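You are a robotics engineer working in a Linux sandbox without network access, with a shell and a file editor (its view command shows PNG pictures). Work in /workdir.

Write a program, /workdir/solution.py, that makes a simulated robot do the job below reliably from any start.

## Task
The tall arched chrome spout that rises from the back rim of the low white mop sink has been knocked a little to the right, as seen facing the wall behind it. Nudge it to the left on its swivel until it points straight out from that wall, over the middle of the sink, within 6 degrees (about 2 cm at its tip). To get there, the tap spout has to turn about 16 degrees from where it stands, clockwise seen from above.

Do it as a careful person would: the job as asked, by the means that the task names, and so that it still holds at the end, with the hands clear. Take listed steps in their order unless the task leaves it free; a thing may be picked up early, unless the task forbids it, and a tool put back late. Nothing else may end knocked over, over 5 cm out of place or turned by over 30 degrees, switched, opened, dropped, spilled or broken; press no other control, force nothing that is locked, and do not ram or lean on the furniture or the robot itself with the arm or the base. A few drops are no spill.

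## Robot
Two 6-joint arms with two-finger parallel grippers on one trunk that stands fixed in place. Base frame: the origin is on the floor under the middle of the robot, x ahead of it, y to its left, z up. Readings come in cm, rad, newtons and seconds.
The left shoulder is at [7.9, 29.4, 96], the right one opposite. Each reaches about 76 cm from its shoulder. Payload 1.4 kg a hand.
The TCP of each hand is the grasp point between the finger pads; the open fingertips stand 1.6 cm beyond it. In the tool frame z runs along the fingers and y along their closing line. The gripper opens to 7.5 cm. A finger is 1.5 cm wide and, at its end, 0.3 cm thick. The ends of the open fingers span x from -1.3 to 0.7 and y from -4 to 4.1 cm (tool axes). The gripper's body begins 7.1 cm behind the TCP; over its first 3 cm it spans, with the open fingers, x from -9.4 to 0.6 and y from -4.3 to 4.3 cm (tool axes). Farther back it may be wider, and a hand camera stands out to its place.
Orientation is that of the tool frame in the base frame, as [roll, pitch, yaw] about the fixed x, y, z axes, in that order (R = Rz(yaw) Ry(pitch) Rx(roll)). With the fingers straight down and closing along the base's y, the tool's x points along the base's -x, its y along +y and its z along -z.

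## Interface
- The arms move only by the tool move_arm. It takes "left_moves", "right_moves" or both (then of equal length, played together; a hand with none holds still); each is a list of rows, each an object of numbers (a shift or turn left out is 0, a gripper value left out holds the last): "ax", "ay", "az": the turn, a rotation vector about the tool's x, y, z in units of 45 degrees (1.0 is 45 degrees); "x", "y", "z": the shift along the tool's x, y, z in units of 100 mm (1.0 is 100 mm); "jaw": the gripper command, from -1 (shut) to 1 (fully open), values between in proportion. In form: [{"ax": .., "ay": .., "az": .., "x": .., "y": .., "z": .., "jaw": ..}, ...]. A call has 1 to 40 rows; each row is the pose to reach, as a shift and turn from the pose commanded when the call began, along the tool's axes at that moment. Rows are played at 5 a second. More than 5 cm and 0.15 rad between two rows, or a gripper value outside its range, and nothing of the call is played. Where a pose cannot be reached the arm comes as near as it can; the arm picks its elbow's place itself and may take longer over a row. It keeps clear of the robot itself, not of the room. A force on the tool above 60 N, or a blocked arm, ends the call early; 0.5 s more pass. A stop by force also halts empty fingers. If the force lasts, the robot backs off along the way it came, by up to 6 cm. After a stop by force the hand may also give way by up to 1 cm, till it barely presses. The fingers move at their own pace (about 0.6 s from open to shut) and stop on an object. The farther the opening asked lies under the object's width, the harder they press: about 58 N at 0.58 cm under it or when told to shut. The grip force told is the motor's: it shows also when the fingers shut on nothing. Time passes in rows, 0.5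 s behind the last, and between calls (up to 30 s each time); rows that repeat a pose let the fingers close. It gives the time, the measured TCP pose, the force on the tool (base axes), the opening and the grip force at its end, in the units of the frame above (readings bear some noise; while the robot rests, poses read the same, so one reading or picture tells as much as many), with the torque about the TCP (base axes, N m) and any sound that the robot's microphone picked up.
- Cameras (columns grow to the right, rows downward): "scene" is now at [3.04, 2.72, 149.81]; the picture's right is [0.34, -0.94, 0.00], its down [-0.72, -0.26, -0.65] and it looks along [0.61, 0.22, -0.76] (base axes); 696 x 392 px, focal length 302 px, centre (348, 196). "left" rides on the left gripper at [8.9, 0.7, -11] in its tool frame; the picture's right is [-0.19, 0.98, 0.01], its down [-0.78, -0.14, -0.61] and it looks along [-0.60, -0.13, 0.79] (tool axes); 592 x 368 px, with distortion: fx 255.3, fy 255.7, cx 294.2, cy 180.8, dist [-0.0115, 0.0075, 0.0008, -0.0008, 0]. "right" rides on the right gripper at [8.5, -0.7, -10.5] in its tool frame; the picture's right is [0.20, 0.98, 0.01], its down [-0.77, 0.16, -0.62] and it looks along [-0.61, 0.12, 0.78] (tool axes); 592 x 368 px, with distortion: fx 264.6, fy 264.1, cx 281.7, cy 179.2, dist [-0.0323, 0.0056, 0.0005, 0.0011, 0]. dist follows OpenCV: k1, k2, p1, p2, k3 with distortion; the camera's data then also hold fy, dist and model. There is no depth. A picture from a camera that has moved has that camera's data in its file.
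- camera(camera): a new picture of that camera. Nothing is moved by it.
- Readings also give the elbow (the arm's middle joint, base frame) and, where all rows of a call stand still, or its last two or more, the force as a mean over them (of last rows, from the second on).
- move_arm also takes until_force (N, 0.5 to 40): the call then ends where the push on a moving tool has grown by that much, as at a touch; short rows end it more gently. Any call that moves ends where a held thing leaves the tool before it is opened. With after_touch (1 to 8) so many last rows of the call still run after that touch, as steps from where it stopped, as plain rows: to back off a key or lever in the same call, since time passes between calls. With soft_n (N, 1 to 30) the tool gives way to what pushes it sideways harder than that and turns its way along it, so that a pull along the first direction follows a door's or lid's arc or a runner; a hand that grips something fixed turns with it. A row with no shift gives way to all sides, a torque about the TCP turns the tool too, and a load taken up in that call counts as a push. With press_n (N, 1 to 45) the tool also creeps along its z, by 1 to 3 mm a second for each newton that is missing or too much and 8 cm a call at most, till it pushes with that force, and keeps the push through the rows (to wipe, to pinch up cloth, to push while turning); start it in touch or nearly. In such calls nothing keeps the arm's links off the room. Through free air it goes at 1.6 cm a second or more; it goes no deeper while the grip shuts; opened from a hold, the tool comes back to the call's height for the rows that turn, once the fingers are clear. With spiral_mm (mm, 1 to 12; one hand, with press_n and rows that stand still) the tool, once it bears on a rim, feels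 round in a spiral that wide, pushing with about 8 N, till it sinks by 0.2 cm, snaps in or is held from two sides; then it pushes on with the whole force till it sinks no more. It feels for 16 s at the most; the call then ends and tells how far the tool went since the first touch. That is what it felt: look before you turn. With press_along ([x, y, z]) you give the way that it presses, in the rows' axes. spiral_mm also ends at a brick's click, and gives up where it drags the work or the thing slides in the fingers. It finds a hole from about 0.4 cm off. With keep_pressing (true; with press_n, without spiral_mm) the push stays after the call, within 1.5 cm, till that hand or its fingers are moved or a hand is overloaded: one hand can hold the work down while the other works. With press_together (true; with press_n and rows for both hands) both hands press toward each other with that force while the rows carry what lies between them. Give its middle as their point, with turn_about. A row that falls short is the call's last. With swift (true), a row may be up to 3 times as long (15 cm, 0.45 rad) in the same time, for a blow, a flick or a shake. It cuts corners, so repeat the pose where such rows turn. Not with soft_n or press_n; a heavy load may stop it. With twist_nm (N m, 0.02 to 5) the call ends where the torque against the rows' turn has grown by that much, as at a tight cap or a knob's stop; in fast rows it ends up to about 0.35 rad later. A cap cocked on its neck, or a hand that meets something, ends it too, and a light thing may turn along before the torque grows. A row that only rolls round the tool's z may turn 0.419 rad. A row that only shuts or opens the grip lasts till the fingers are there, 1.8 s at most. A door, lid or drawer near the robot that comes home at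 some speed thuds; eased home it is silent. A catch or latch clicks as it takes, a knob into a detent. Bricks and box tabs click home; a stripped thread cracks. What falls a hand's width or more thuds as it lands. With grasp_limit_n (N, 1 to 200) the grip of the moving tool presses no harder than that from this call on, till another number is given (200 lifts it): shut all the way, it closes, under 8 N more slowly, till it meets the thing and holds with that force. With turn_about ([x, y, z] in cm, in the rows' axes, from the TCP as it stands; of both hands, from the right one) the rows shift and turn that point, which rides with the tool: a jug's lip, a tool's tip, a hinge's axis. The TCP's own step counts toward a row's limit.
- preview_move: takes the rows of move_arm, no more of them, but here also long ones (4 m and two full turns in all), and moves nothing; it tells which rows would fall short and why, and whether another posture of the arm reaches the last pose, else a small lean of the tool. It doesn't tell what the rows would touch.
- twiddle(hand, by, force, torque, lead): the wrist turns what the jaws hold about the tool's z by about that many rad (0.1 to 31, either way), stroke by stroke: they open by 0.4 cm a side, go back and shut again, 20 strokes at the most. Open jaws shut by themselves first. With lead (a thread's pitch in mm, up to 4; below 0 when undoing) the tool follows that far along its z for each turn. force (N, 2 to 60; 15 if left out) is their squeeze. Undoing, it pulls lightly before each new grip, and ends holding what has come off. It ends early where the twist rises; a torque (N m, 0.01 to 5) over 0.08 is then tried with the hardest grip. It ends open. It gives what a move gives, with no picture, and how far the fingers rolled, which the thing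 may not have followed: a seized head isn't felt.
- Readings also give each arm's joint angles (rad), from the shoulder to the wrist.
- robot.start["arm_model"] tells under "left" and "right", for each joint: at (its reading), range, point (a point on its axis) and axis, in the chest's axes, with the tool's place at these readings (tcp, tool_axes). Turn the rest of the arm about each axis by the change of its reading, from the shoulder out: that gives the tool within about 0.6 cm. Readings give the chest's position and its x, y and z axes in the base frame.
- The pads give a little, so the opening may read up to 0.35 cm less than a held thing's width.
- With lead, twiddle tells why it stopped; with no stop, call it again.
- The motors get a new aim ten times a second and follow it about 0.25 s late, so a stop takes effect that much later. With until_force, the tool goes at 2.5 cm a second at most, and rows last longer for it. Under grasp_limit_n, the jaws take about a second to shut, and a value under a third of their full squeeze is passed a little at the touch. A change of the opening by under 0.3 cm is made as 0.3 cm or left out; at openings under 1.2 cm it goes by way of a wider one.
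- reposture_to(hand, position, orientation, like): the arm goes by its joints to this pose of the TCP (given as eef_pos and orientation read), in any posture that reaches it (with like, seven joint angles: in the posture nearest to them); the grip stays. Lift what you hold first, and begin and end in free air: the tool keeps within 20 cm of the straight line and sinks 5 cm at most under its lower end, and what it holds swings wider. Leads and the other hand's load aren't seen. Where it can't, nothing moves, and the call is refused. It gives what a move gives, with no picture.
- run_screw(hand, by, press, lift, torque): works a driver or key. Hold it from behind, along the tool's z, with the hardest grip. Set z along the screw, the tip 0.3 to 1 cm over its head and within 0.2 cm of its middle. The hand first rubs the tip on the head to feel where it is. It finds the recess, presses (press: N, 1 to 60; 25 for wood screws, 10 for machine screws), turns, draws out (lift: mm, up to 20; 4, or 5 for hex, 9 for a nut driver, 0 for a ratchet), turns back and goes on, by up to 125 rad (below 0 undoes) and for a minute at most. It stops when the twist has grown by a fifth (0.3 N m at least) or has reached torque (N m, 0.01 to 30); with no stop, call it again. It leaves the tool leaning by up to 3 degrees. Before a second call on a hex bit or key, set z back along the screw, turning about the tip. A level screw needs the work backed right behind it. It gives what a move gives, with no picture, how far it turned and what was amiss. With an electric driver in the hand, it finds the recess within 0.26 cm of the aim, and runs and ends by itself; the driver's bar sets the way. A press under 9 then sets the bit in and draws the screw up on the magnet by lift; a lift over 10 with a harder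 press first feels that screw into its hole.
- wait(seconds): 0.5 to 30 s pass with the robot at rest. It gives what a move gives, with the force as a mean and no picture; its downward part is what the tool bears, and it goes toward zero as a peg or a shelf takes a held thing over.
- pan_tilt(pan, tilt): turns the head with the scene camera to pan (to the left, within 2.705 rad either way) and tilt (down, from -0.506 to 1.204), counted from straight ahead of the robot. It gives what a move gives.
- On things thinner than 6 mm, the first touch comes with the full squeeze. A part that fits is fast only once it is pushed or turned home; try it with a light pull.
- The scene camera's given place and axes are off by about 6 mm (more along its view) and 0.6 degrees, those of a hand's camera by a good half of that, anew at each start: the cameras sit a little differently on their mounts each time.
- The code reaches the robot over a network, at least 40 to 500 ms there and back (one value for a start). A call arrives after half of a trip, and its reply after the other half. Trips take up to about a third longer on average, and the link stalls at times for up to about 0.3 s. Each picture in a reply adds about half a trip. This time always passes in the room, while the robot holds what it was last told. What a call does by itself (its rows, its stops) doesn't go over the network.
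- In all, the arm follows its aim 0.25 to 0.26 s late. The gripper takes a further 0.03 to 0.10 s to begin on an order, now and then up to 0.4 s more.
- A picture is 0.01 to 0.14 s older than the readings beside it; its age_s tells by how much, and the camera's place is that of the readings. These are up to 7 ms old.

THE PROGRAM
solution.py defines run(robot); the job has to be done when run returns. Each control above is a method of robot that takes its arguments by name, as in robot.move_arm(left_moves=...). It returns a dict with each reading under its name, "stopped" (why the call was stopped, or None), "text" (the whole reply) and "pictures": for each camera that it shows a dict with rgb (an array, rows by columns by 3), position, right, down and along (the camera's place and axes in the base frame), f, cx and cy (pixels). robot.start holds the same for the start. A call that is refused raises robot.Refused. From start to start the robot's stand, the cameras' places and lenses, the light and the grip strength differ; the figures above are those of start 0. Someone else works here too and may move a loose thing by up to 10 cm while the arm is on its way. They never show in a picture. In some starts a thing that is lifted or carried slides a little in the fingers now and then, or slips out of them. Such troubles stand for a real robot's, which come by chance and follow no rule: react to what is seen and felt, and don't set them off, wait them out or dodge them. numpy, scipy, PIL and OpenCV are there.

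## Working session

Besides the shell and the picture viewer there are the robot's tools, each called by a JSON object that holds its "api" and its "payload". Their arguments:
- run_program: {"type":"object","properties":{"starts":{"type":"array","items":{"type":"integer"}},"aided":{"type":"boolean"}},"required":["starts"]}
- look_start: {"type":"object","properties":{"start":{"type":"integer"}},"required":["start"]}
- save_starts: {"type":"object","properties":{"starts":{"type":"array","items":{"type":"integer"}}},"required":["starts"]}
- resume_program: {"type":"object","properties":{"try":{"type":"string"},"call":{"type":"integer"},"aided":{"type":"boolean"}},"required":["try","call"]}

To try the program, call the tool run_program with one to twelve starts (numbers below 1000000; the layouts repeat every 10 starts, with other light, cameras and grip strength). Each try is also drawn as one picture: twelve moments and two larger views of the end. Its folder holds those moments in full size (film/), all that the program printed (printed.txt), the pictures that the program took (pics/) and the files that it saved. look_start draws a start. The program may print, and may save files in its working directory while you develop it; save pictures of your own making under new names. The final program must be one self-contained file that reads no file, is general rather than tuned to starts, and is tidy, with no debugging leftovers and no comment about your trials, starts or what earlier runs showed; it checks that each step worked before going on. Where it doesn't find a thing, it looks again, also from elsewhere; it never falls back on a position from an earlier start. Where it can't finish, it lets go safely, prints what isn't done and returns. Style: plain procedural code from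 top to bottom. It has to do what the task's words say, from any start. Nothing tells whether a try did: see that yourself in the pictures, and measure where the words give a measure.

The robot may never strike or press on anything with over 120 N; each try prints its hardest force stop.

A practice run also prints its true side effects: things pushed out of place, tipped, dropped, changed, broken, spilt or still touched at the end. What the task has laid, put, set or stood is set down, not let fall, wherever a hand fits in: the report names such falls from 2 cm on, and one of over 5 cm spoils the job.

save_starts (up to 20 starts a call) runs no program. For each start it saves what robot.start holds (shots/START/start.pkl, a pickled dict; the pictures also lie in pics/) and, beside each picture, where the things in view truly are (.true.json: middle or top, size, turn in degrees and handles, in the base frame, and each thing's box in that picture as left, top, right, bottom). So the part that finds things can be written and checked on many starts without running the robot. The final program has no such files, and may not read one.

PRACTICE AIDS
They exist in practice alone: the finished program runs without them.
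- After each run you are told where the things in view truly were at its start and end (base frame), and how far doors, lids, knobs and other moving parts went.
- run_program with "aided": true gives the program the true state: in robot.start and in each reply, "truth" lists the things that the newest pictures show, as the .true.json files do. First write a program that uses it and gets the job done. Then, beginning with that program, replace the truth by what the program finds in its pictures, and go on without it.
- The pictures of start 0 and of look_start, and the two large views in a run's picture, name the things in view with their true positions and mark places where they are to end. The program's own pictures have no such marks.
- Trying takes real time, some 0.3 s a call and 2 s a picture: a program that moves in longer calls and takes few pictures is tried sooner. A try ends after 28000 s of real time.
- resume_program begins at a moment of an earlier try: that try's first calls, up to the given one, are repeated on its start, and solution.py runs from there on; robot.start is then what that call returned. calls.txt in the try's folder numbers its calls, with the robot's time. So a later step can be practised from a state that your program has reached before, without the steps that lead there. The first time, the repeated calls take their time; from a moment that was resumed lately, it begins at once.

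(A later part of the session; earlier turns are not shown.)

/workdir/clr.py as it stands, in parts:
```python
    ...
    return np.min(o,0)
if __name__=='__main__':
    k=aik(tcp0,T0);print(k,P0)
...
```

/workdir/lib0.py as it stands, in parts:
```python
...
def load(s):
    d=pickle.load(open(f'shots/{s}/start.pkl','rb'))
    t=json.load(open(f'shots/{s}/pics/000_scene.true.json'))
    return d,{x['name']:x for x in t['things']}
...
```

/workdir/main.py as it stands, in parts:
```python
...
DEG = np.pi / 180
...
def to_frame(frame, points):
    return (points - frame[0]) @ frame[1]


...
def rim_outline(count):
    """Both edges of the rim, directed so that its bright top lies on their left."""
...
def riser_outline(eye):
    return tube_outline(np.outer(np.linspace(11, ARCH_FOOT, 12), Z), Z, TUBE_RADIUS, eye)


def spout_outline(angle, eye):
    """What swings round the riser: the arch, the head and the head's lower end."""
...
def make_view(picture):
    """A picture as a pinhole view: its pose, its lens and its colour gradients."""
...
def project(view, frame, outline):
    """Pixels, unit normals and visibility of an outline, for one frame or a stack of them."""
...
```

```bash
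cd /workdir && cat lib0.py && cat runs/006_start5/printed.txt && ls runs/006_start5 runs/006_start5/pics && cat runs/006_start5/calls.txt | head -100
```

```text
import pickle,json,numpy as np,cv2
from PIL import Image
def load(s):
    d=pickle.load(open(f'shots/{s}/start.pkl','rb'))
    t=json.load(open(f'shots/{s}/pics/000_scene.true.json'))
    return d,{x['name']:x for x in t['things']}
def proj(c,P):
    P=np.atleast_2d(np.array(P,float))-np.array(c['position'])
    x=P@np.array(c['right']);y=P@np.array(c['down']);z=P@np.array(c['along'])
    x=x/z;y=y/z
    if 'dist' in c:
        k1,k2,p1,p2,k3=c['dist'];r=x*x+y*y;g=1+k1*r+k2*r*r+k3*r**3
        x,y=x*g+2*p1*x*y+p2*(r+2*x*x),y*g+p1*(r+2*y*y)+2*p2*x*y
    return np.c_[c['f']*x+c['cx'],c.get('fy',c['f'])*y+c['cy']]
def Rz(a):
    c,s=np.cos(a),np.sin(a);return np.array([[c,-s,0],[s,c,0],[0,0,1.]])
def room(t):
    sp=t['tap spout'];p=np.array(sp['pivot']);h=np.array(sp['handles'][0])-p
    yaw=np.arctan2(h[1],h[0])-np.radians(sp['now'])
    return p,yaw
def ray(c,uv):
    uv=np.atleast_2d(np.array(uv,float))
    K=np.array([[c['f'],0,c['cx']],[0,c.get('fy',c['f']),c['cy']],[0,0,1]])
    q=cv2.undistortPoints(uv[:,None],K,np.array(c.get('dist',np.zeros(5)),float))[:,0]
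    d=q[:,:1]*np.array(c['right'])+q[:,1:]*np.array(c['down'])+np.array(c['along'])
    return d/np.linalg.norm(d,axis=1,keepdims=True)
from scipy.spatial.transform import Rotation as Rot
from scipy.optimize import least_squares
def fk(m,q,chest=(0,0,96)):
    R=np.eye(3);t=np.zeros(3);pts=[]
    for i in range(7):
        p=np.array(m['point'][i]);a=np.array(m['axis'][i])
        pts.append(R@p+t)
        Ri=Rot.from_rotvec(a*(q[i]-m['at'][i])).as_matrix()
        t=t+R@(p-Ri@p);R=R@Ri
    return R@np.array(m['tcp'])+t+chest,R@np.array(m['tool_axes']).T,np.array(pts)+chest
def ik(m,P,R,q0=None):
    idx=[0,1,3,4,5,6];rg=np.array(m['range'])[idx]
    def res(x):
        q=np.zeros(7);q[idx]=x;p,r,_=fk(m,q)
        return np.r_[p-P,30*Rot.from_matrix(r@R.T).as_rotvec()]
    s=least_squares(res,np.array(m['at'] if q0 is None else q0)[idx],bounds=(rg[:,0],rg[:,1]))
    q=np.zeros(7);q[idx]=s.x
    return q,np.linalg.norm(s.fun)
def hand(head,pitch):
    z=np.array([np.cos(head)*np.cos(pitch),np.sin(head)*np.cos(pitch),-np.sin(pitch)])
    y=np.array([-np.sin(head),np.cos(head),0]);return np.c_[np.cross(y,z),y,z]
   scene 15.53
   left 15.62
   scene [62.47 47.83 31.2 ] hand [61.54 48.23 31.31]
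The spout points +15.6 degrees to the right of straight out.
   try (10, 12, 32, 0.7) 0.0
   try (-25, 20, 31, 0.7) 0.0
   scene 3.05
   left 3.45
   scene [62.47 47.83 31.2 ] hand [61.51 48.22 31.28]
The spout points +3.3 degrees to the right of straight out.
   try (10, 12, 32, 0.7) 0.0
   try (-25, 20, 31, 0.7) 0.0
   scene 2.86
   left 5.25
   scene [62.47 47.83 31.2 ] hand [61.83 48.82 31.24]
The spout points +4.1 degrees to the right of straight out.
   try (10, 12, 32, 0.7) -4.0
   try (-25, 20, 31, 0.7) -4.0
   scene -3.95
   left -8.73
   scene -3.85
   left -2.01
   scene [62.47 47.83 31.2 ] hand [61.55 47.76 31.44]
The spout points -2.9 degrees to the right of straight out.
   try (10, 12, 32, 0.7) -1.1
   try (-25, 20, 31, 0.7) -1.1
   scene 2.51
   left 3.96
   scene [62.47 47.83 31.2 ] hand [61.69 48.85 31.16]
The spout points +3.2 degrees to the right of straight out.
   try (10, 12, 32, 0.7) -4.0
   try (-25, 20, 31, 0.7) -4.0
   scene -3.46
   left -7.55
   scene -3.55
   left -12.63
   scene -3.03
   left -3.06
   scene [62.47 47.83 31.2 ] hand [61.63 48.35 31.24]
The spout points -3.0 degrees to the right of straight out.
Done: the spout points straight out over the sink, and the hands are clear.
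runs/006_start5:
calls.txt
film
film.png
log.pkl
pics
printed.txt
solution.py

runs/006_start5/pics:
000_left.json
000_left.png
000_right.json
000_right.png
000_scene.json
000_scene.png
004_scene.json
004_scene.png
008_scene.json
008_scene.png
009_left.json
009_left.png
030_scene.json
030_scene.png
031_left.json
031_left.png
049_scene.json
049_scene.png
050_left.json
050_left.png
067_scene.json
067_scene.png
068_left.json
068_left.png
072_scene.json
072_scene.png
073_left.json
073_left.png
087_scene.json
087_scene.png
088_left.json
088_left.png
105_scene.json
105_scene.png
106_left.json
106_left.png
110_scene.json
110_scene.png
111_left.json
111_left.png
115_scene.json
115_scene.png
116_left.json
116_left.png
1 6.8 s move_arm
2 7.9 s pan_tilt
3 8.1 s camera
4 8.6 s preview_move
5 10.4 s move_arm
6 11.6 s pan_tilt
7 11.7 s camera
8 12.4 s camera
9 13.4 s preview_move
10 13.5 s preview_move
11 15.9 s move_arm
12 19.6 s move_arm
13 21.4 s move_arm
14 23.2 s move_arm
15 25.2 s move_arm
16 27.0 s move_arm
17 28.2 s move_arm
18 29.3 s move_arm
19 30.3 s move_arm
20 31.9 s move_arm
21 33.3 s move_arm
22 33.4 s preview_move
23 35.6 s move_arm
24 36.8 s pan_tilt
25 37.0 s camera
26 37.7 s camera
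27 38.5 s preview_move
28 38.6 s preview_move
29 41.0 s move_arm
30 44.7 s move_arm
31 46.5 s move_arm
32 47.9 s move_arm
33 48.9 s move_arm
34 50.0 s move_arm
35 51.0 s move_arm
36 52.2 s move_arm
37 53.6 s move_arm
38 53.8 s preview_move
39 56.0 s move_arm
40 57.1 s pan_tilt
41 57.2 s camera
42 57.9 s camera
43 58.7 s preview_move
44 58.9 s preview_move
45 61.1 s move_arm
46 64.7 s move_arm
47 66.5 s move_arm
48 68.4 s move_arm
49 69.8 s move_arm
50 70.8 s move_arm
51 72.0 s move_arm
52 73.6 s move_arm
53 73.7 s preview_move
54 75.9 s move_arm
55 77.0 s pan_tilt
56 77.1 s camera
57 77.8 s camera
58 78.7 s preview_move
59 80.1 s move_arm
60 81.4 s pan_tilt
61 81.5 s camera
62 82.2 s camera
63 83.0 s preview_move
64 83.1 s preview_move
65 85.9 s move_arm
66 89.5 s move_arm
67 91.3 s move_arm
68 92.6 s move_arm
69 93.8 s move_arm
70 95.2 s move_arm
71 95.3 s preview_move
72 97.5 s move_arm
73 98.9 s pan_tilt
74 99.0 s camera
75 99.7 s camera
76 100.5 s preview_move
77 100.7 s preview_move
78 102.9 s move_arm
79 106.5 s move_arm
80 108.4 s move_arm
81 110.0 s move_arm
82 111.4 s move_arm
83 112.4 s move_arm
84 113.6 s move_arm
85 115.0 s move_arm
86 115.2 s preview_move
87 117.4 s move_arm
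88 118.5 s pan_tilt
89 118.6 s camera
90 119.2 s camera
91 120.0 s preview_move
92 121.5 s move_arm
93 122.8 s pan_tilt
94 122.9 s camera
95 123.6 s camera
96 124.4 s preview_move
97 126.2 s move_arm
98 127.7 s pan_tilt
99 127.8 s camera
100 128.5 s camera
```

```bash
cd /workdir && cat > viz.py <<'EOF'
import sys,pickle,numpy as np,cv2
from main import *
def draw(name,pic,r,scale=2,crop=None):
    view=make_view(pic)
    maps=cv2.initUndistortRectifyMap(view['lens'],np.array(pic.get('dist',np.zeros(5)),float),None,view['lens'],view['size'],cv2.CV_32FC1)
    im=cv2.remap(pic['rgb'],*maps,cv2.INTER_LINEAR)
    im=cv2.resize(im,None,fx=scale,fy=scale,interpolation=cv2.INTER_CUBIC)[...,::-1].copy()
    if r is not None:
        frame,a=r
        eye=to_frame(frame,view['pose'][0])
        for o,c in((rim_outline(16),(0,0,255)),(riser_outline(eye),(0,200,0)),(spout_outline(a,eye),(255,0,255))):
            p,n,s=project(view,frame,o)
            for q in p[s]: cv2.circle(im,tuple(np.rint((q+.5)*scale-.5).astype(int)),1,c,-1)
        cv2.putText(im,'%.1f'%(a/DEG),(10,30),0,1,(0,255,255),2)
    return im
if __name__=='__main__':
    ims=[]
    for spec in sys.argv[2:]:
        run_,idx=spec.split(':')
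        L=[e for e in pickle.load(open(f'runs/{run_}/log.pkl','rb')) if e[0]=='sight']
        for i in idx.split(','):
            e=L[int(i)];ims.append(cv2.resize(draw(e[1],e[2],e[4]),(1184,736)))
    if len(ims)%2: ims.append(ims[0]*0)
    cv2.imwrite(sys.argv[1],np.vstack([np.hstack(ims[i:i+2]) for i in range(0,len(ims),2)]))
EOF
python - <<'EOF'
import pickle,numpy as np
for s in range(10):
    L=[e for e in pickle.load(open(f'/workdir/runs/006_start{s}/log.pkl','rb')) if e[0]=='sight']
    print(s,[(i,e[1][0],None if e[4] is None else round(float(np.degrees(e[4][1])),1)) for i,e in enumerate(L)])
EOF
```

```text
0 [(0, 's', 15.5), (1, 'l', 16.0), (2, 's', -0.2), (3, 'l', 0.1)]
1 [(0, 's', 15.7), (1, 'l', 15.8), (2, 's', -2.9), (3, 'l', -2.5), (4, 's', -0.6), (5, 'l', 1.2)]
2 [(0, 's', 15.4), (1, 'l', 15.9), (2, 's', 2.1), (3, 'l', 3.0), (4, 's', -0.8), (5, 'l', 0.0)]
3 [(0, 's', 15.7), (1, 'l', 15.4), (2, 's', 0.8), (3, 'l', 0.8)]
4 [(0, 's', 15.4), (1, 'l', 16.2), (2, 's', -2.0), (3, 'l', -1.5)]
5 [(0, 's', 15.5), (1, 'l', 15.6), (2, 's', 3.1), (3, 'l', 3.5), (4, 's', 2.9), (5, 'l', 5.2), (6, 's', -4.0), (7, 'l', -8.7), (8, 's', -3.8), (9, 'l', -2.0), (10, 's', 2.5), (11, 'l', 4.0), (12, 's', -3.5), (13, 'l', -7.5), (14, 's', -3.5), (15, 'l', -12.6), (16, 's', -3.0), (17, 'l', -3.1)]
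6 [(0, 's', 14.6), (1, 'l', 16.3), (2, 's', -0.4), (3, 'l', -3.2)]
7 [(0, 's', 15.6), (1, 'l', 33.9), (2, 's', 15.3), (3, 'l', 19.3), (4, 's', 15.4), (5, 'l', 14.9), (6, 's', -0.2), (7, 'l', 0.3)]
8 [(0, 's', 15.8), (1, 'l', 16.1), (2, 's', -1.2), (3, 'l', -0.4)]
9 [(0, 's', 15.4), (1, 'l', 16.5), (2, 's', -2.6), (3, 'l', -0.6)]
```

```bash
cd /workdir && python viz.py v1.png 006_start5:5,7,13,15 && python viz.py v2.png 006_start6:3 006_start9:3 006_start7:1,3
```

```text
(no output)
```

View /workdir/v1.png

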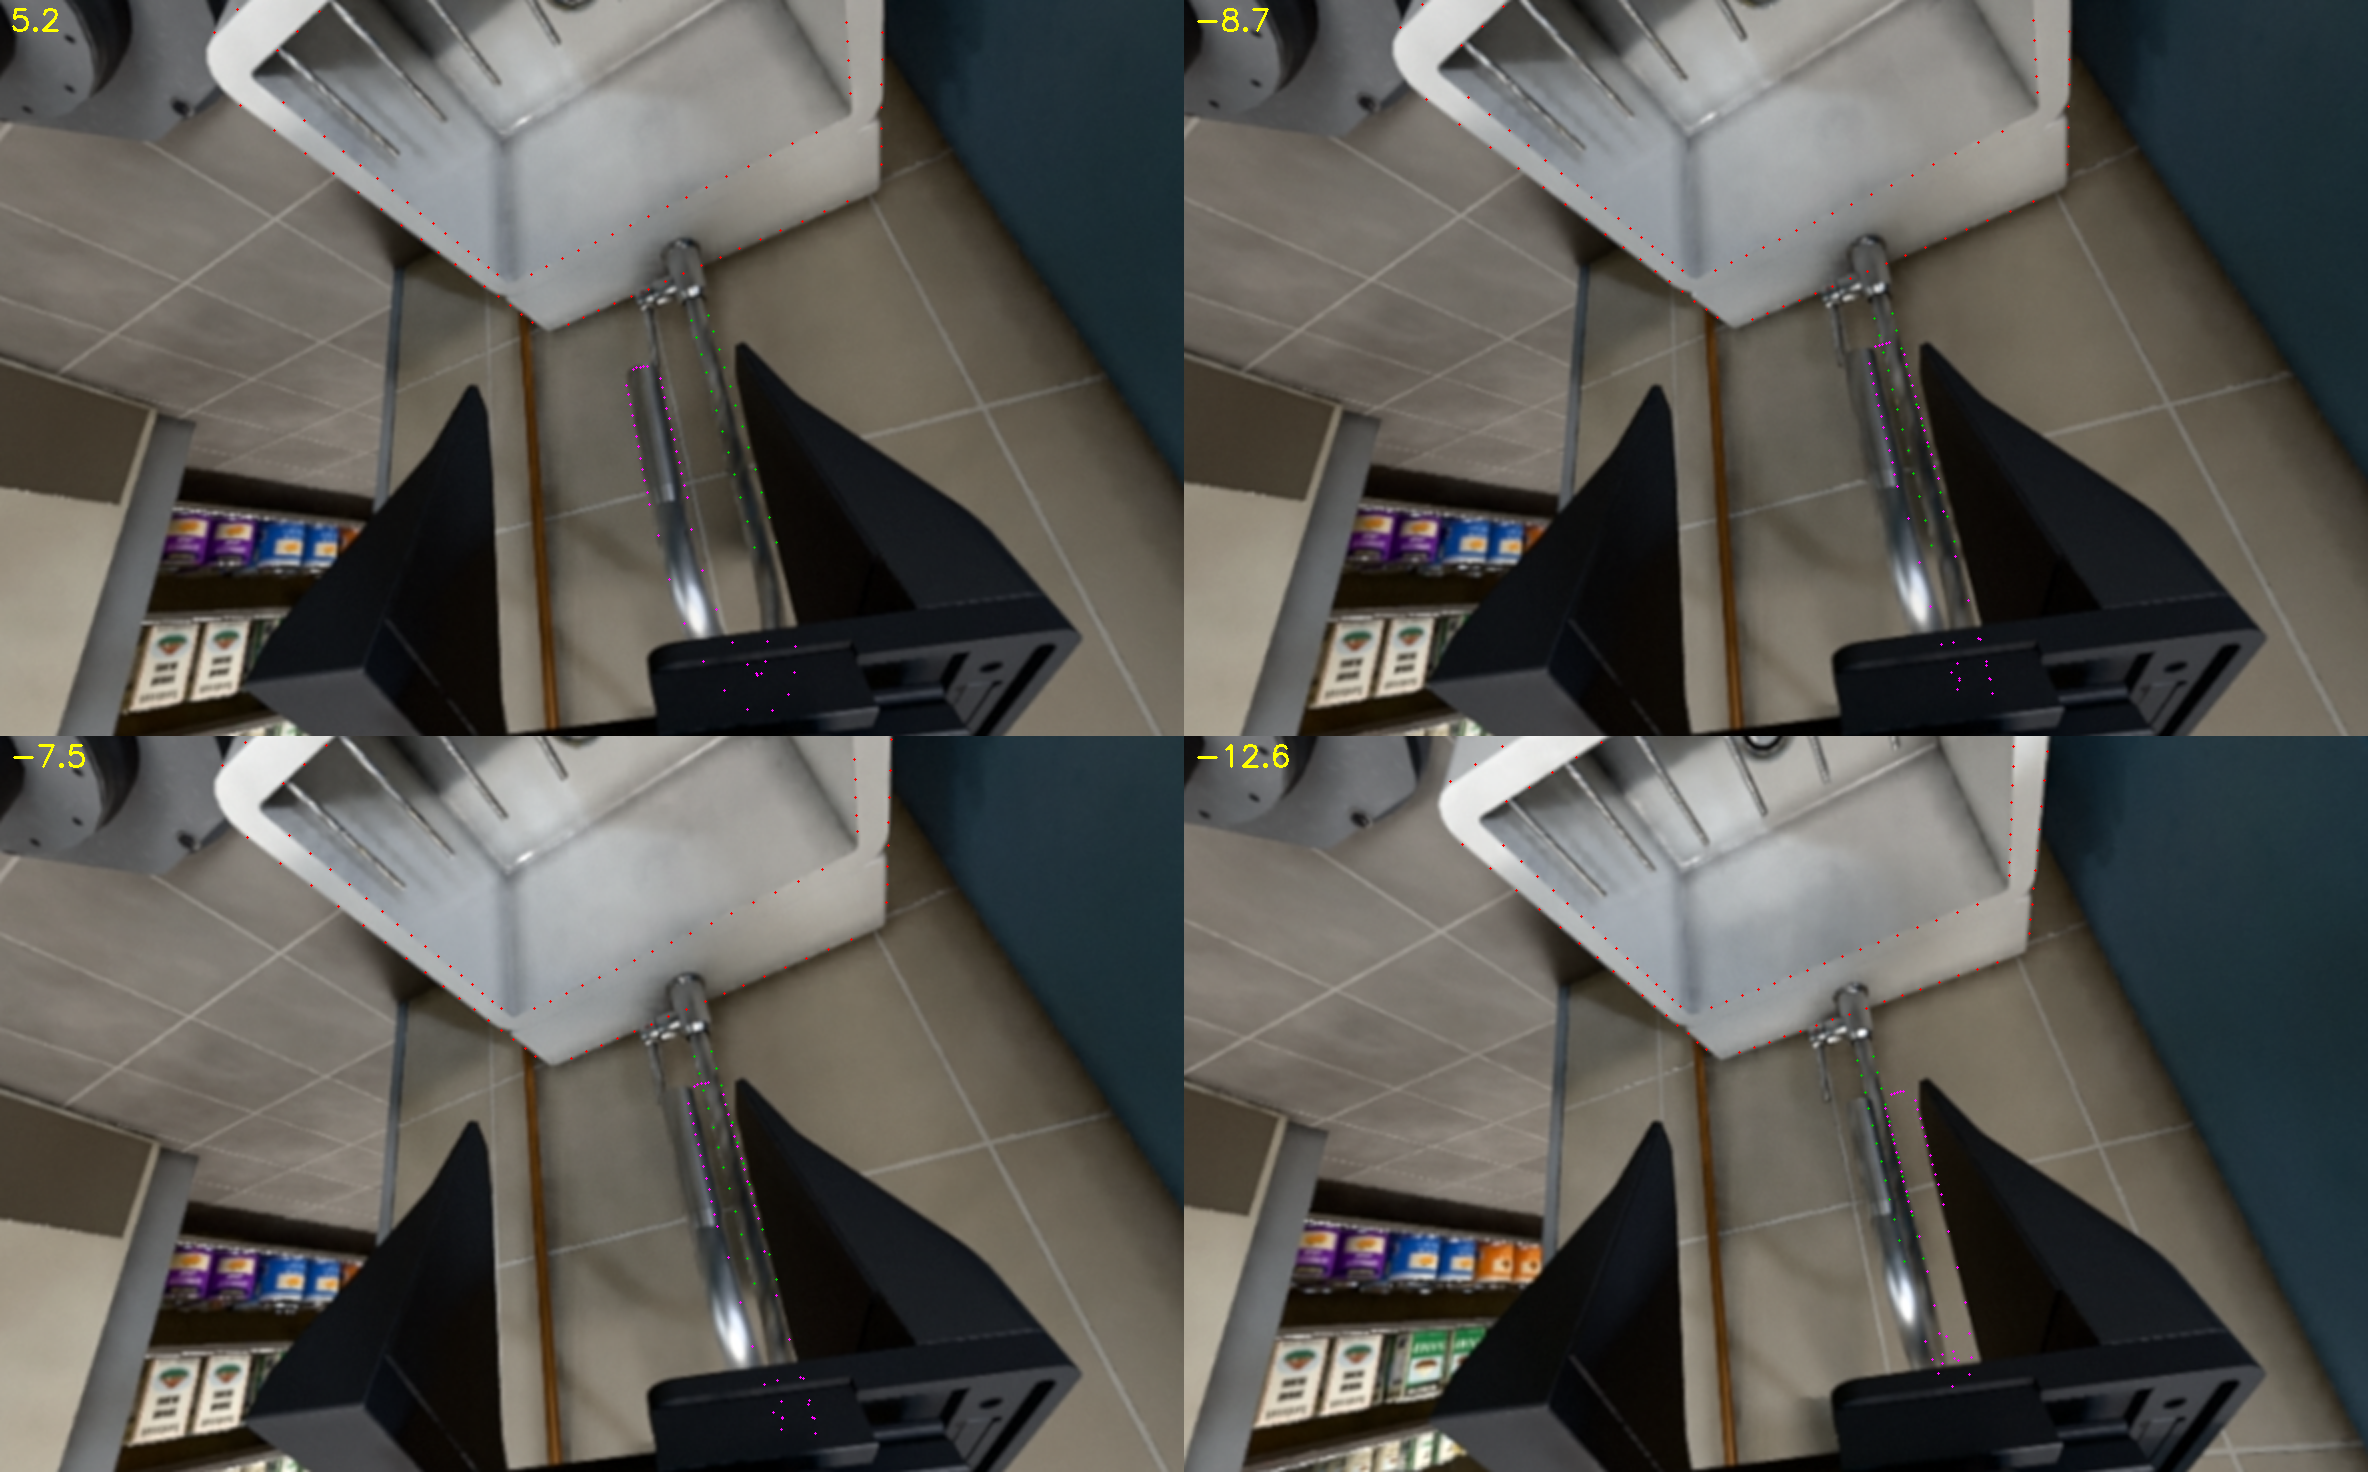

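View /workdir/v2.png

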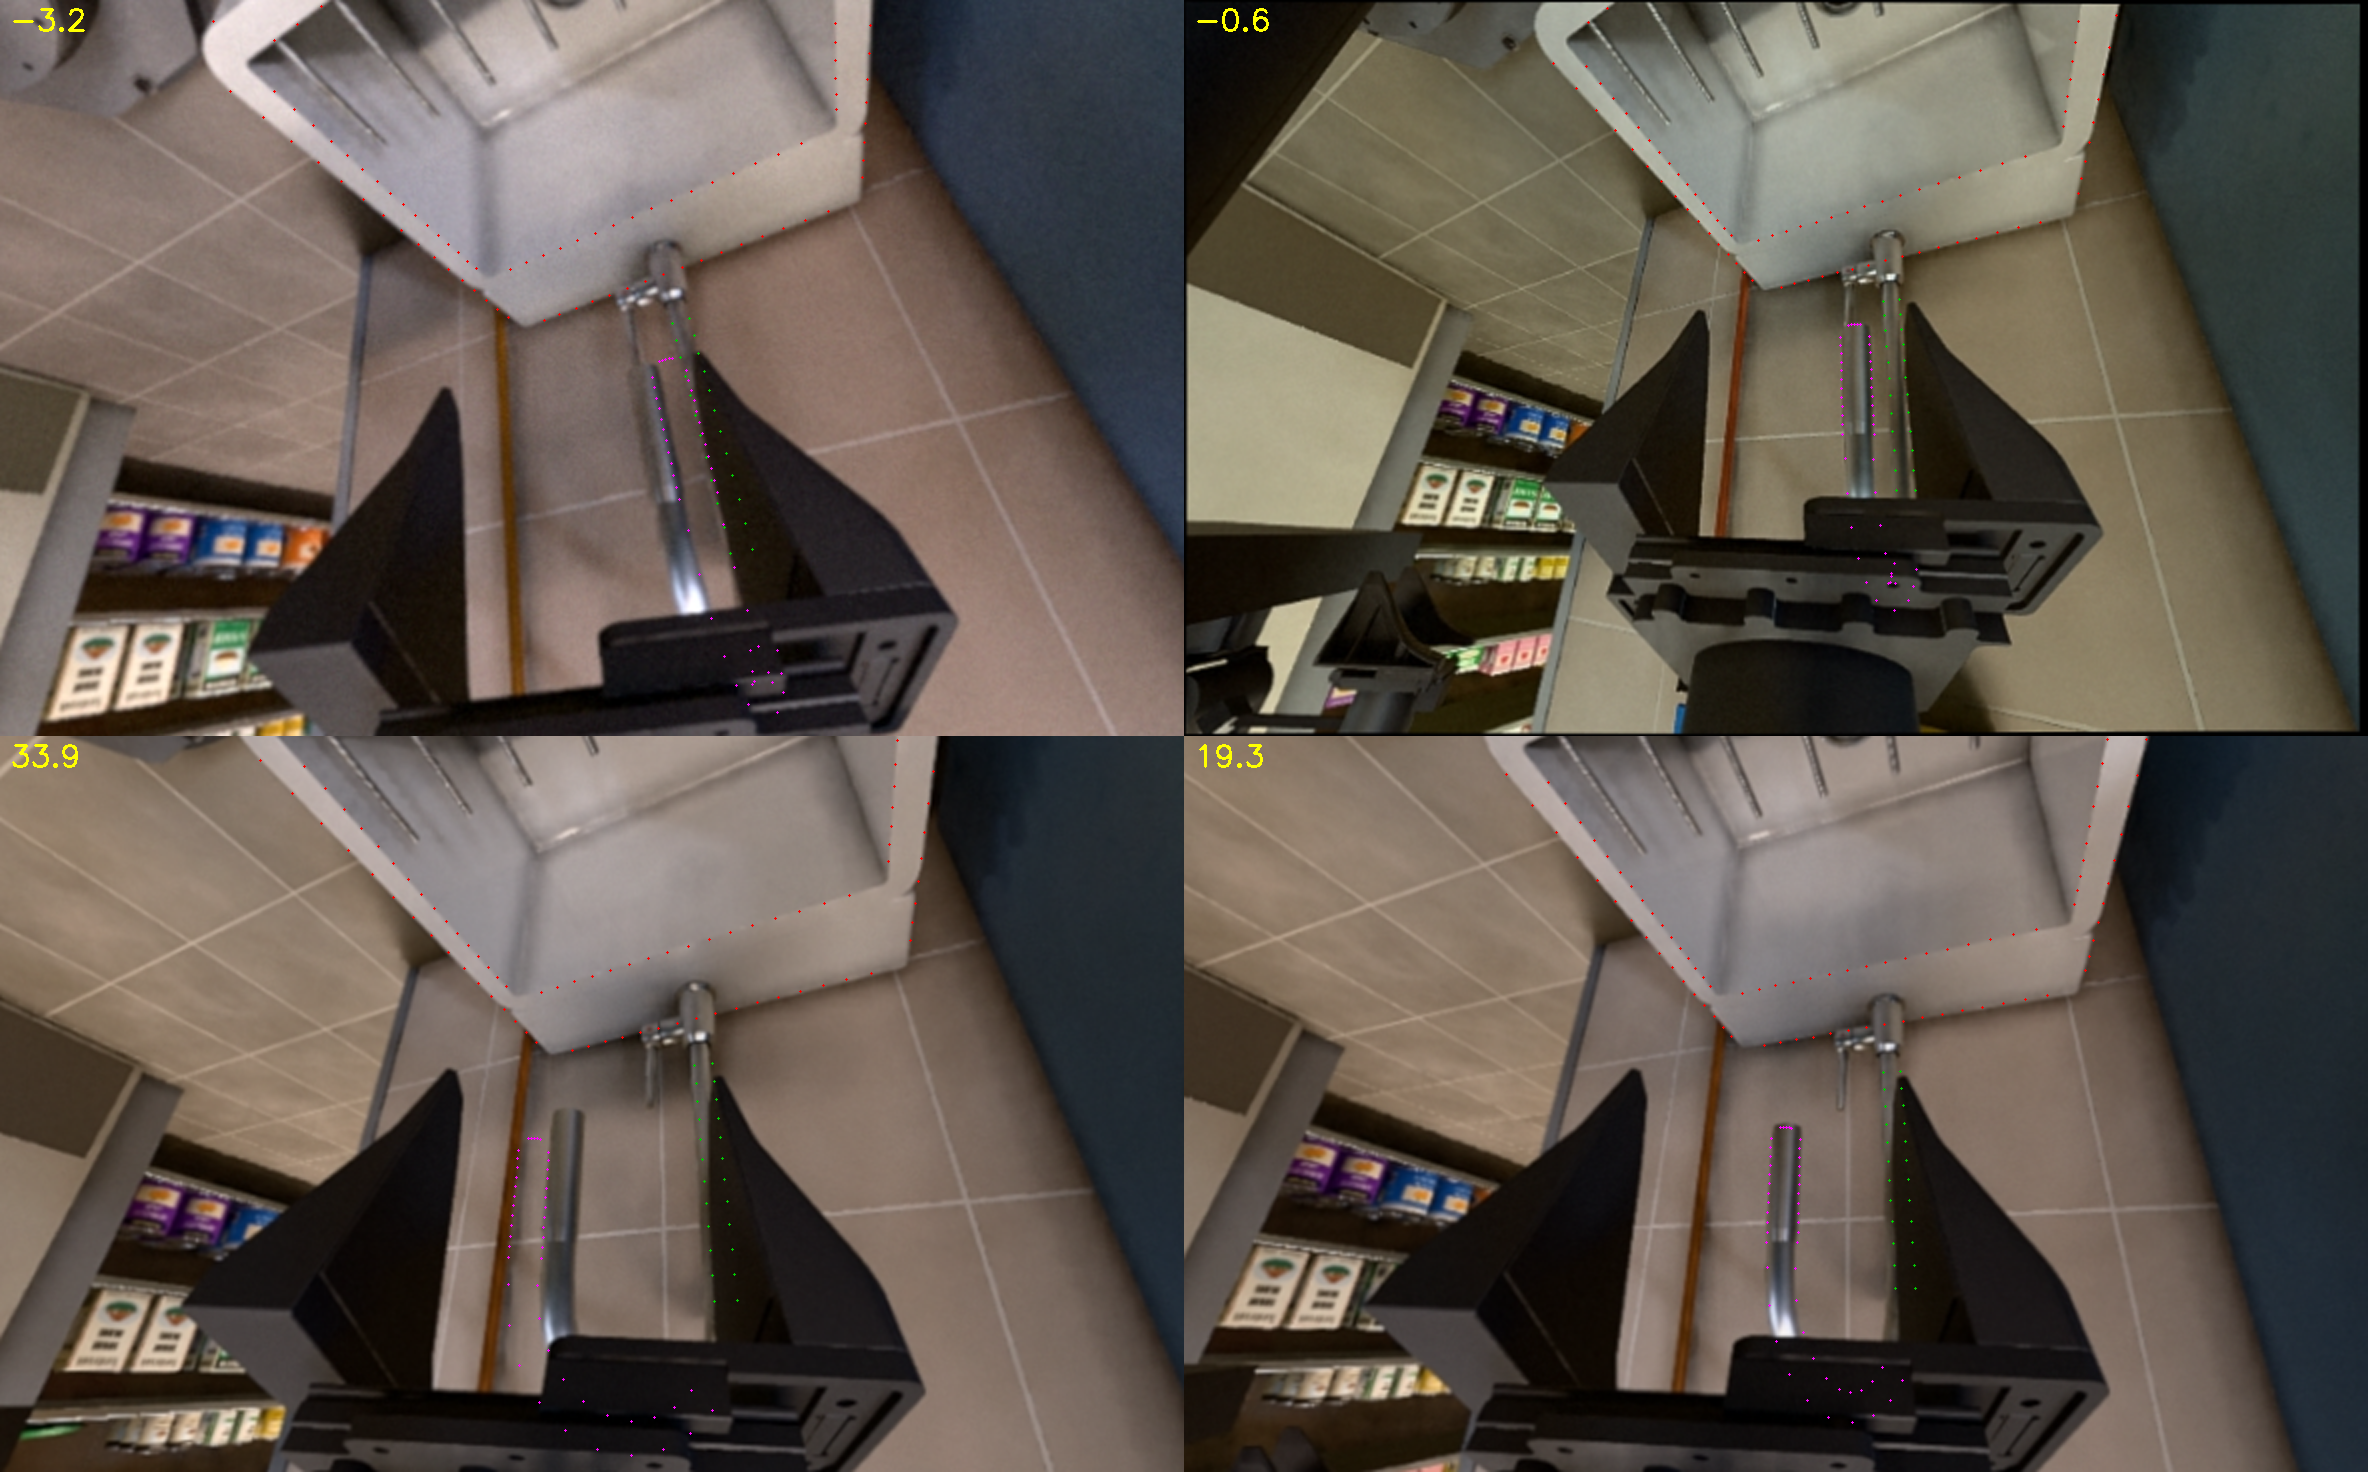

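```bash
cd /workdir && cat > viz2.py <<'EOF'
import sys,pickle,numpy as np,cv2
from main import *
from viz import draw
ims=[]
for spec in sys.argv[2:]:
    run_,idx=spec.split(':')
    L=[e for e in pickle.load(open(f'runs/{run_}/log.pkl','rb')) if e[0]=='sight']
    for i in idx.split(','):
        e=L[int(i)];im=draw(e[1],e[2],e[4],3)
        h,w=im.shape[:2];ims.append(im[h//2-330:h//2+370,w//2-350:w//2+350])
while len(ims)%3: ims.append(ims[0]*0)
cv2.imwrite(sys.argv[1],np.vstack([np.hstack(ims[i:i+3]) for i in range(0,len(ims),3)]))
EOF
python viz2.py v3.png 006_start5:0,6 006_start6:2 006_start7:0,6 006_start8:2; sed -n 1,80p clr2.py
```

```text
from clr import *
def layout(bx,by,yaw,dz=0):
    y=np.radians(yaw);return -Rz(y)@[bx,by,0]+[0,0,32+dz],y
def path(F,dh,pitch,z,view=(41,-5,38,-20,64),lift=8,back=6):
    hd=-Rz(np.radians(dh))[:,0];lf=-Rz(np.radians(dh))[:,1]
    W=[(*view,16),(*(head(16,z)-3.8*lf-back*hd),dh,pitch+lift,16),(*(head(16,z)-3.8*lf+.3*hd),dh,pitch,16),(*(head(16,z)-1.8*lf+.3*hd),dh,pitch,16),(*(head(0,z)-1.8*lf+.3*hd),dh,pitch,0),(*(head(0,z)-3.3*lf-back*hd),dh,pitch+lift,0),(*view,0)]
    W=np.array(W,float)
    return np.min([clear(F,w[:3],w[3],w[4],0,w[5]) for a,b in zip(W,W[1:]) for w in np.linspace(a,b,6)],0)
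if __name__=='__main__':
  print('outlet arch plate reach q4 q6 q2 q5')
  for name,F in [(5,frame(5)),(6,frame(6)),('57,50,180',layout(57,50,180)),('58,47,172',layout(58,47,172)),('60,56,188',layout(60,56,188)),('60,52,160',layout(60,52,160)),(2,frame(2)),(7,frame(7)),(8,frame(8))]:
    for c in [(10,12,32),(20,10,37),(0,15,31),(-12,20,30.5),(-20,20,30.5),(-25,20,30.5),(-30,20,30.5),(-35,22,30.5)]:
        r=path(F,*c)
        if r[2:].min()>-1.5:print(name,c,r)
```

View /workdir/v3.png

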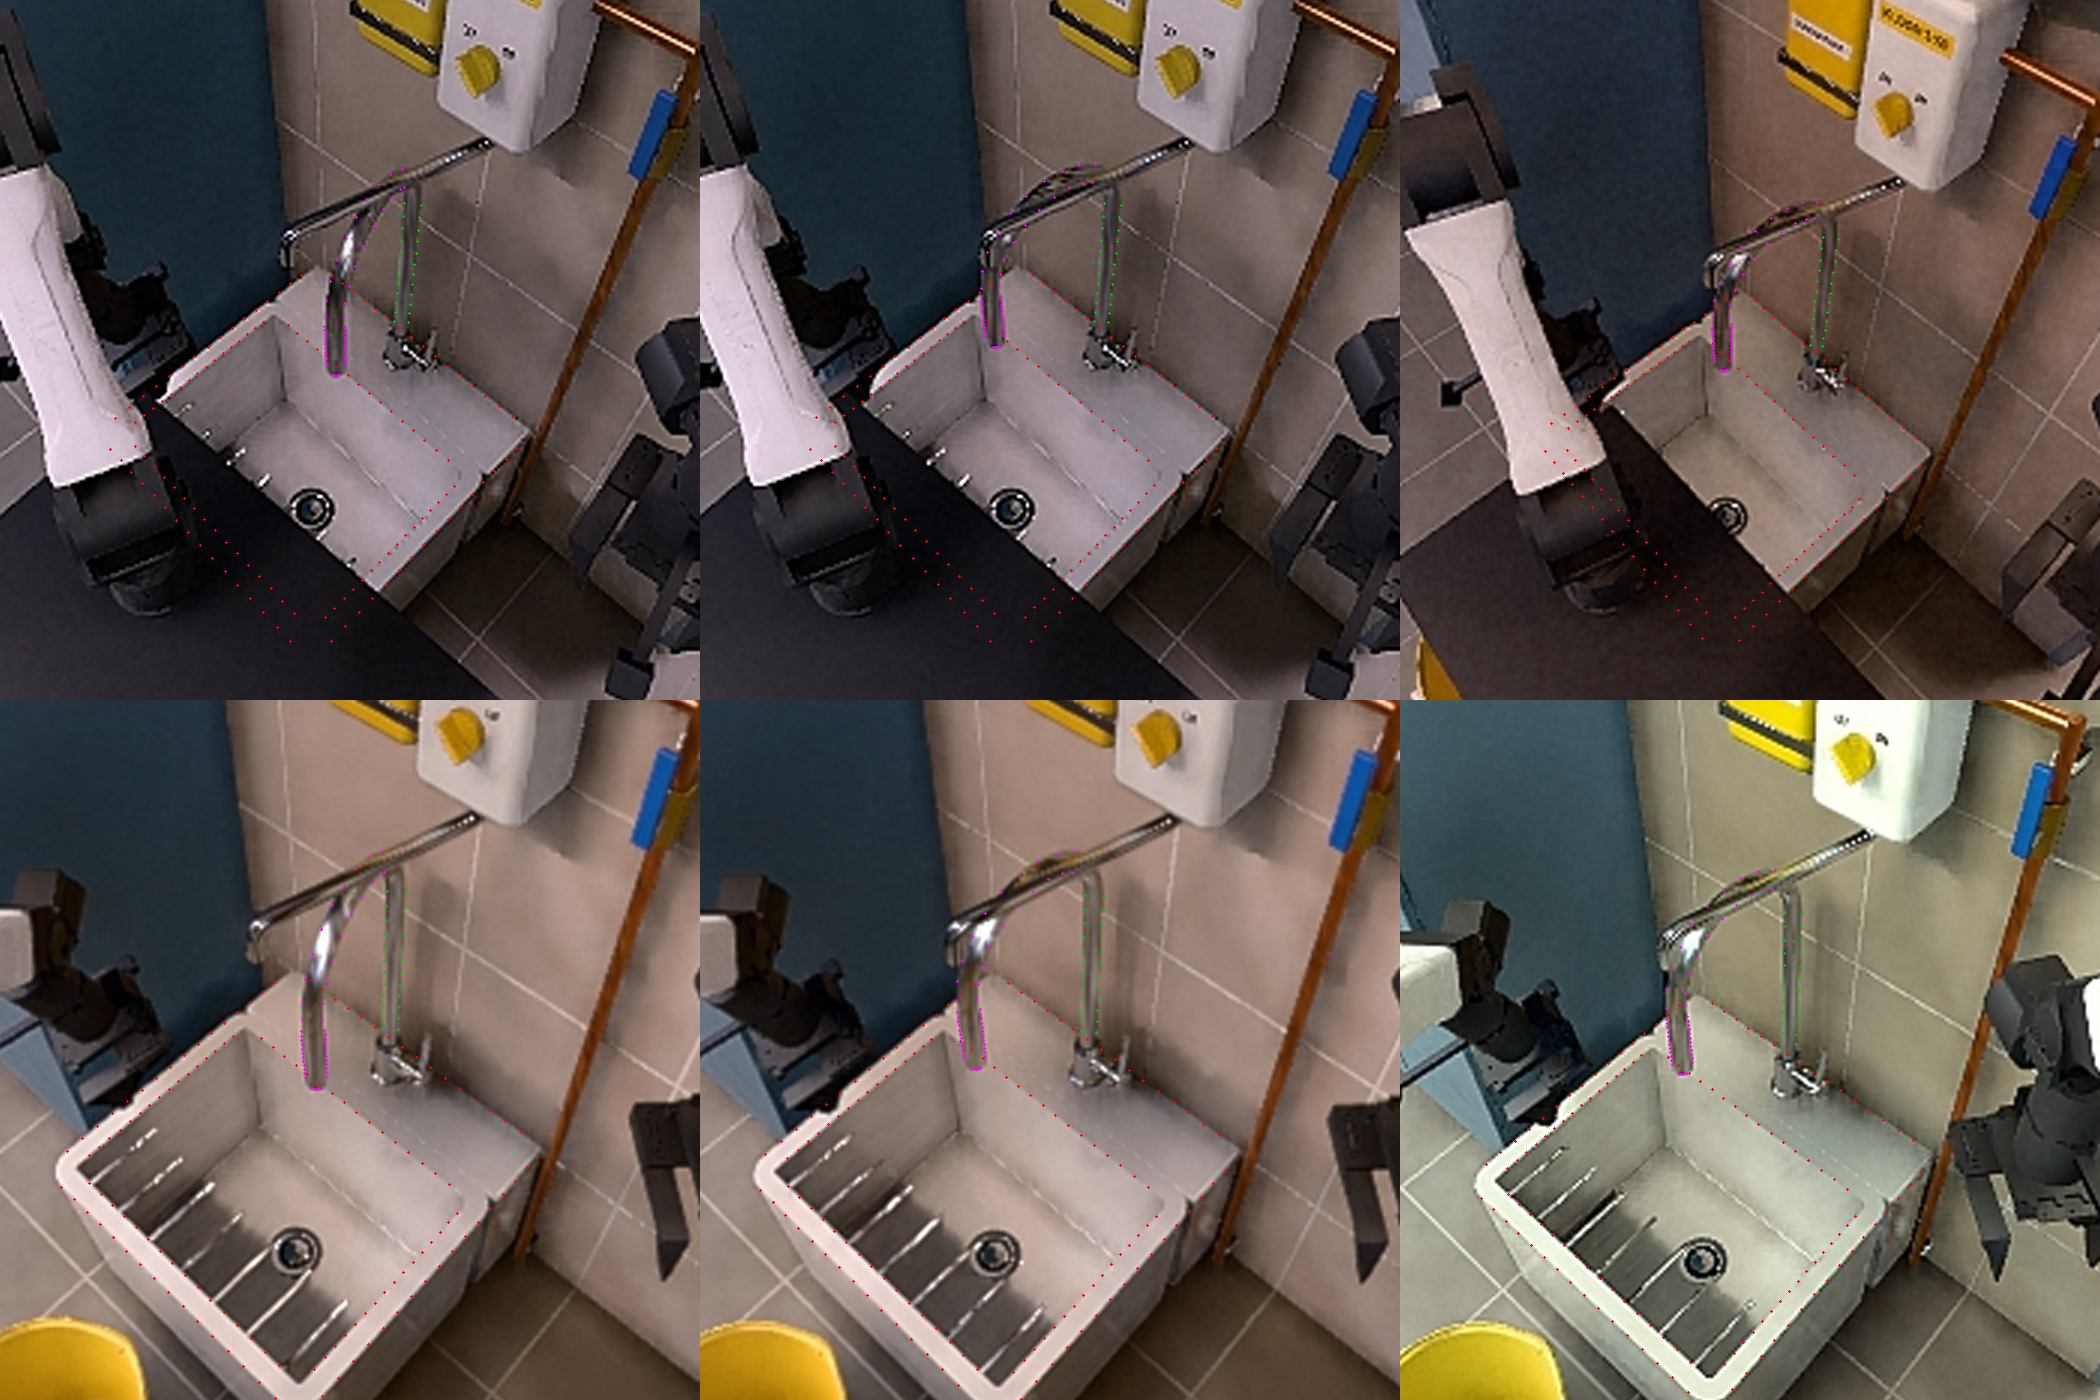

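```bash
cd /workdir && cat > an1.py <<'EOF'
import pickle,numpy as np,sys,glob
from main import *
np.set_printoptions(precision=2,suppress=True,linewidth=200)
for d in sys.argv[1:]:
    L=pickle.load(open(f'{d}/log.pkl','rb'))
    print('==',d)
    last=None
    for e in L:
        if e[0]=='sight' and e[1]=='scene' and e[4]: sc=e[4][1]/DEG
        if e[0]=='meas' and e[3]:
            sink=e[1];print(' meas scene angle %.1f'%sc,'hand frame offset',to_frame(sink,e[3][1][0]))
        if e[0]=='path': last=e
        if e[0]=='move' and e[3].get('gently'):
            if last: print('   push',last[4],'goal %.1f'%(last[3]/DEG));last=None
            print('     cmd',to_frame(sink,e[1][0]),'at',to_frame(sink,e[2][0]),e[4])
EOF
python an1.py runs/006_start{0,1,2,3,4,5,6,7,8,9}
```

```text
== runs/006_start0
 meas scene angle 15.5 hand frame offset [-0.46  1.06 -1.33]
   push (10, 12, 32, 0.7) goal 0.0
     cmd [18.37 10.58 30.67] at [18.16 10.3  31.35] True
     cmd [18.77  8.31 30.67] at [18.5   8.35 31.32] True
     cmd [19.26  6.3  30.67] at [18.93  6.7  31.21] True
     cmd [19.63  4.03 30.67] at [19.33  4.42 31.15] True
     cmd [19.86  2.24 30.67] at [19.54  2.59 31.18] True
 meas scene angle -0.2 hand frame offset [-0.33  1.08 -1.34]
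== runs/006_start1
 meas scene angle 15.7 hand frame offset [ 0.02 -0.33 -1.25]
   push (10, 12, 32, 0.7) goal 0.0
     cmd [18.85  9.19 30.75] at [18.6   8.91 31.51] True
     cmd [19.25  6.92 30.75] at [19.02  7.29 31.26] True
     cmd [19.7   4.65 30.75] at [19.47  4.87 31.27] True
     cmd [20.02  2.73 30.75] at [19.68  3.12 31.25] True
     cmd [20.35  0.87 30.75] at [20.06  1.05 31.38] True
 meas scene angle -2.9 hand frame offset [ 0.06 -0.21 -1.29]
   push (10, 12, 32, 0.7) goal 2.7
     cmd [21.04 -5.25 30.71] at [21.02 -5.61 31.53] True
     cmd [20.64 -2.99 30.71] at [20.62 -3.26 30.54] True
     cmd [20.66 -0.82 30.71] at [21.35 -1.09 29.42] True
 meas scene angle -0.6 hand frame offset [-0.21 -0.57 -1.2 ]
== runs/006_start2
 meas scene angle 15.4 hand frame offset [-0.99  0.76  0.56]
   push (10, 12, 32, 0.7) goal 0.0
     cmd [17.84 10.25 32.56] at [17.58 10.05 33.23] True
     cmd [18.24  7.98 32.56] at [17.9   8.05 33.23] True
     cmd [18.78  5.95 32.56] at [18.31  6.81 33.25] True
     cmd [19.22  3.32 32.56] at [18.79  4.12 33.08] True
     cmd [19.45  1.53 32.56] at [19.05  2.42 33.09] True
 meas scene angle 2.1 hand frame offset [-1.11  0.7   0.6 ]
   push (10, 12, 32, 0.7) goal -2.6
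     cmd [18.49  5.45 32.6 ] at [18.38  5.25 33.18] True
     cmd [18.89  3.19 32.6 ] at [18.51  3.24 33.38] True
     cmd [19.19  1.28 32.6 ] at [18.68  2.   33.32] True
     cmd [19.35  0.73 32.6 ] at [18.75  1.64 33.32] True
     cmd [19.46  0.47 32.6 ] at [18.81  1.32 33.33] True
 meas scene angle -0.8 hand frame offset [-0.93  0.55  0.67]
== runs/006_start3
 meas scene angle 15.7 hand frame offset [ 1.86  0.29 -0.45]
   push (10, 12, 32, 0.7) goal 0.0
     cmd [20.71  9.75 31.55] at [20.57  9.54 32.18] True
     cmd [21.1   7.48 31.55] at [20.85  7.52 32.24] True
     cmd [21.58  5.47 31.55] at [21.16  6.42 32.22] True
     cmd [22.02  2.75 31.55] at [21.64  3.71 32.1 ] True
     cmd [22.25  0.93 31.55] at [21.81  1.83 32.05] True
 meas scene angle 0.8 hand frame offset [ 1.93  0.08 -0.7 ]
== runs/006_start4
 meas scene angle 15.4 hand frame offset [1.18 0.28 1.51]
   push (10, 12, 32, 0.7) goal 0.0
     cmd [20.01  9.81 33.51] at [19.79  9.69 34.31] True
     cmd [20.41  7.54 33.51] at [19.98  8.53 34.29] True
     cmd [21.02  4.78 33.51] at [20.66  5.55 34.18] True
     cmd [21.32  2.8  33.51] at [20.95  3.49 34.14] True
     cmd [21.57  1.12 33.51] at [21.07  1.97 34.16] True
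 meas scene angle -2.0 hand frame offset [1.02 0.11 1.67]
== runs/006_start5
 meas scene angle 15.5 hand frame offset [ 0.95 -0.34  0.11]
   push (-25, 20, 31, 0.7) goal 0.0
     cmd [22.24  9.22 31.11] at [22.2   8.96 31.33] True
     cmd [21.27  7.14 31.11] at [21.56  7.45 30.67] True
     cmd [21.3   4.91 31.11] at [21.62  5.83 30.53] True
     cmd [21.51  2.39 31.11] at [22.22  3.61 30.55] True
     cmd [21.41  0.36 31.11] at [22.43  2.25 30.55] True
     cmd [21.1  -0.24 31.11] at [22.45  1.82 30.57] True
     cmd [20.77 -0.5  31.11] at [22.45  1.82 30.57] True
     cmd [20.45 -0.76 31.11] at [22.44  1.85 30.57] True
 meas scene angle 3.1 hand frame offset [ 0.98 -0.32  0.08]
   push (-25, 20, 31, 0.7) goal 0.0
     cmd [23.    4.79 31.08] at [23.06  4.65 31.19] True
     cmd [22.03  2.71 31.08] at [22.21  2.87 30.96] True
     cmd [21.92  1.38 31.08] at [22.15  1.81 30.78] True
     cmd [21.86  1.15 31.08] at [22.15  1.82 30.77] True
     cmd [21.8   0.9  31.08] at [22.17  1.73 30.76] True
     cmd [21.71  0.72 31.08] at [22.17  1.7  30.75] True
 meas scene angle 2.9 hand frame offset [ 0.7  -0.94  0.04]
   push (-25, 20, 31, 0.7) goal -4.0
     cmd [22.7   4.46 31.04] at [22.72  4.18 31.16] True
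     cmd [21.73  2.38 31.04] at [21.61  2.39 31.03] True
     cmd [21.83  0.37 31.04] at [21.99  1.05 30.9 ] True
     cmd [21.62 -1.11 31.04] at [22.04 -0.36 30.92] True
     cmd [21.38 -1.28 31.04] at [22.   -0.47 30.88] True
 meas scene angle -3.8 hand frame offset [0.91 0.13 0.24]
   push (-25, 20, 31, 0.7) goal -1.1
     cmd [19.56 -4.27 31.24] at [19.38 -4.74 31.69] True
     cmd [20.53 -2.18 31.24] at [20.62 -2.56 31.04] True
     cmd [20.48 -1.2  31.24] at [20.68 -1.39 31.06] True
 meas scene angle 2.5 hand frame offset [ 0.84 -0.96 -0.03]
   push (-25, 20, 31, 0.7) goal -4.0
     cmd [22.86  4.14 30.97] at [22.84  3.73 31.25] True
     cmd [21.89  2.06 30.97] at [21.77  1.99 31.09] True
     cmd [21.97  0.12 30.97] at [21.98  0.53 31.04] True
     cmd [21.88 -0.91 30.97] at [22.07 -0.31 31.04] True
     cmd [21.72 -1.13 30.97] at [22.04 -0.41 31.01] True
 meas scene angle -3.0 hand frame offset [ 0.87 -0.46  0.04]
== runs/006_start6
 meas scene angle 14.6 hand frame offset [-1.4  -1.26  0.39]
   push (-25, 20, 31, 0.7) goal 0.0
     cmd [19.9   8.25 31.39] at [19.96  8.08 31.62] True
     cmd [18.92  6.17 31.39] at [19.11  6.47 31.06] True
     cmd [19.04  3.94 31.39] at [19.72  5.14 30.78] True
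     cmd [18.89  1.2  31.39] at [20.12  3.27 30.8 ] True
     cmd [18.58 -1.28 31.39] at [20.38  0.55 30.82] True
 meas scene angle -0.4 hand frame offset [-1.59 -2.62  0.49]
== runs/006_start7
 meas scene angle 15.4 hand frame offset [2.42 0.97 1.28]
   push (10, 12, 32, 0.7) goal 0.0
     cmd [21.31 10.25 33.28] at [21.08  9.91 34.08] True
     cmd [21.71  7.98 33.28] at [21.39  8.14 34.07] True
     cmd [22.23  5.87 33.28] at [21.5   7.99 34.01] True
     cmd [22.87  2.29 33.28] at [22.25  4.22 33.75] True
     cmd [23.05  0.64 33.28] at [22.43  2.31 33.69] True
 meas scene angle -0.2 hand frame offset [2.85 0.35 1.11]
== runs/006_start8
 meas scene angle 15.8 hand frame offset [ 0.99 -1.36 -0.14]
   push (22, 10, 37.5, 0.3) goal 0.0
     cmd [19.4   8.01 37.36] at [19.21  7.94 38.17] True
     cmd [20.26  5.87 37.36] at [19.7   6.12 38.17] True
     cmd [21.    3.7  37.36] at [20.35  4.28 38.09] True
     cmd [21.42  1.41 37.36] at [20.94  2.25 38.13] True
     cmd [21.58 -0.67 37.36] at [21.07  0.11 38.06] True
 meas scene angle -1.2 hand frame offset [ 1.03 -1.58 -0.15]
== runs/006_start9
 meas scene angle 15.4 hand frame offset [-1.3   0.38 -1.03]
   push (10, 12, 32, 0.7) goal 0.0
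     cmd [17.51  9.96 30.97] at [17.26  9.78 31.75] True
     cmd [17.91  7.7  30.97] at [17.67  7.92 31.58] True
     cmd [18.38  5.54 30.97] at [18.14  5.76 31.53] True
     cmd [18.69  3.53 30.97] at [18.34  3.69 31.58] True
     cmd [19.04  1.76 30.97] at [18.72  1.95 31.65] True
 meas scene angle -2.6 hand frame offset [-1.02 -0.06 -1.22]
```

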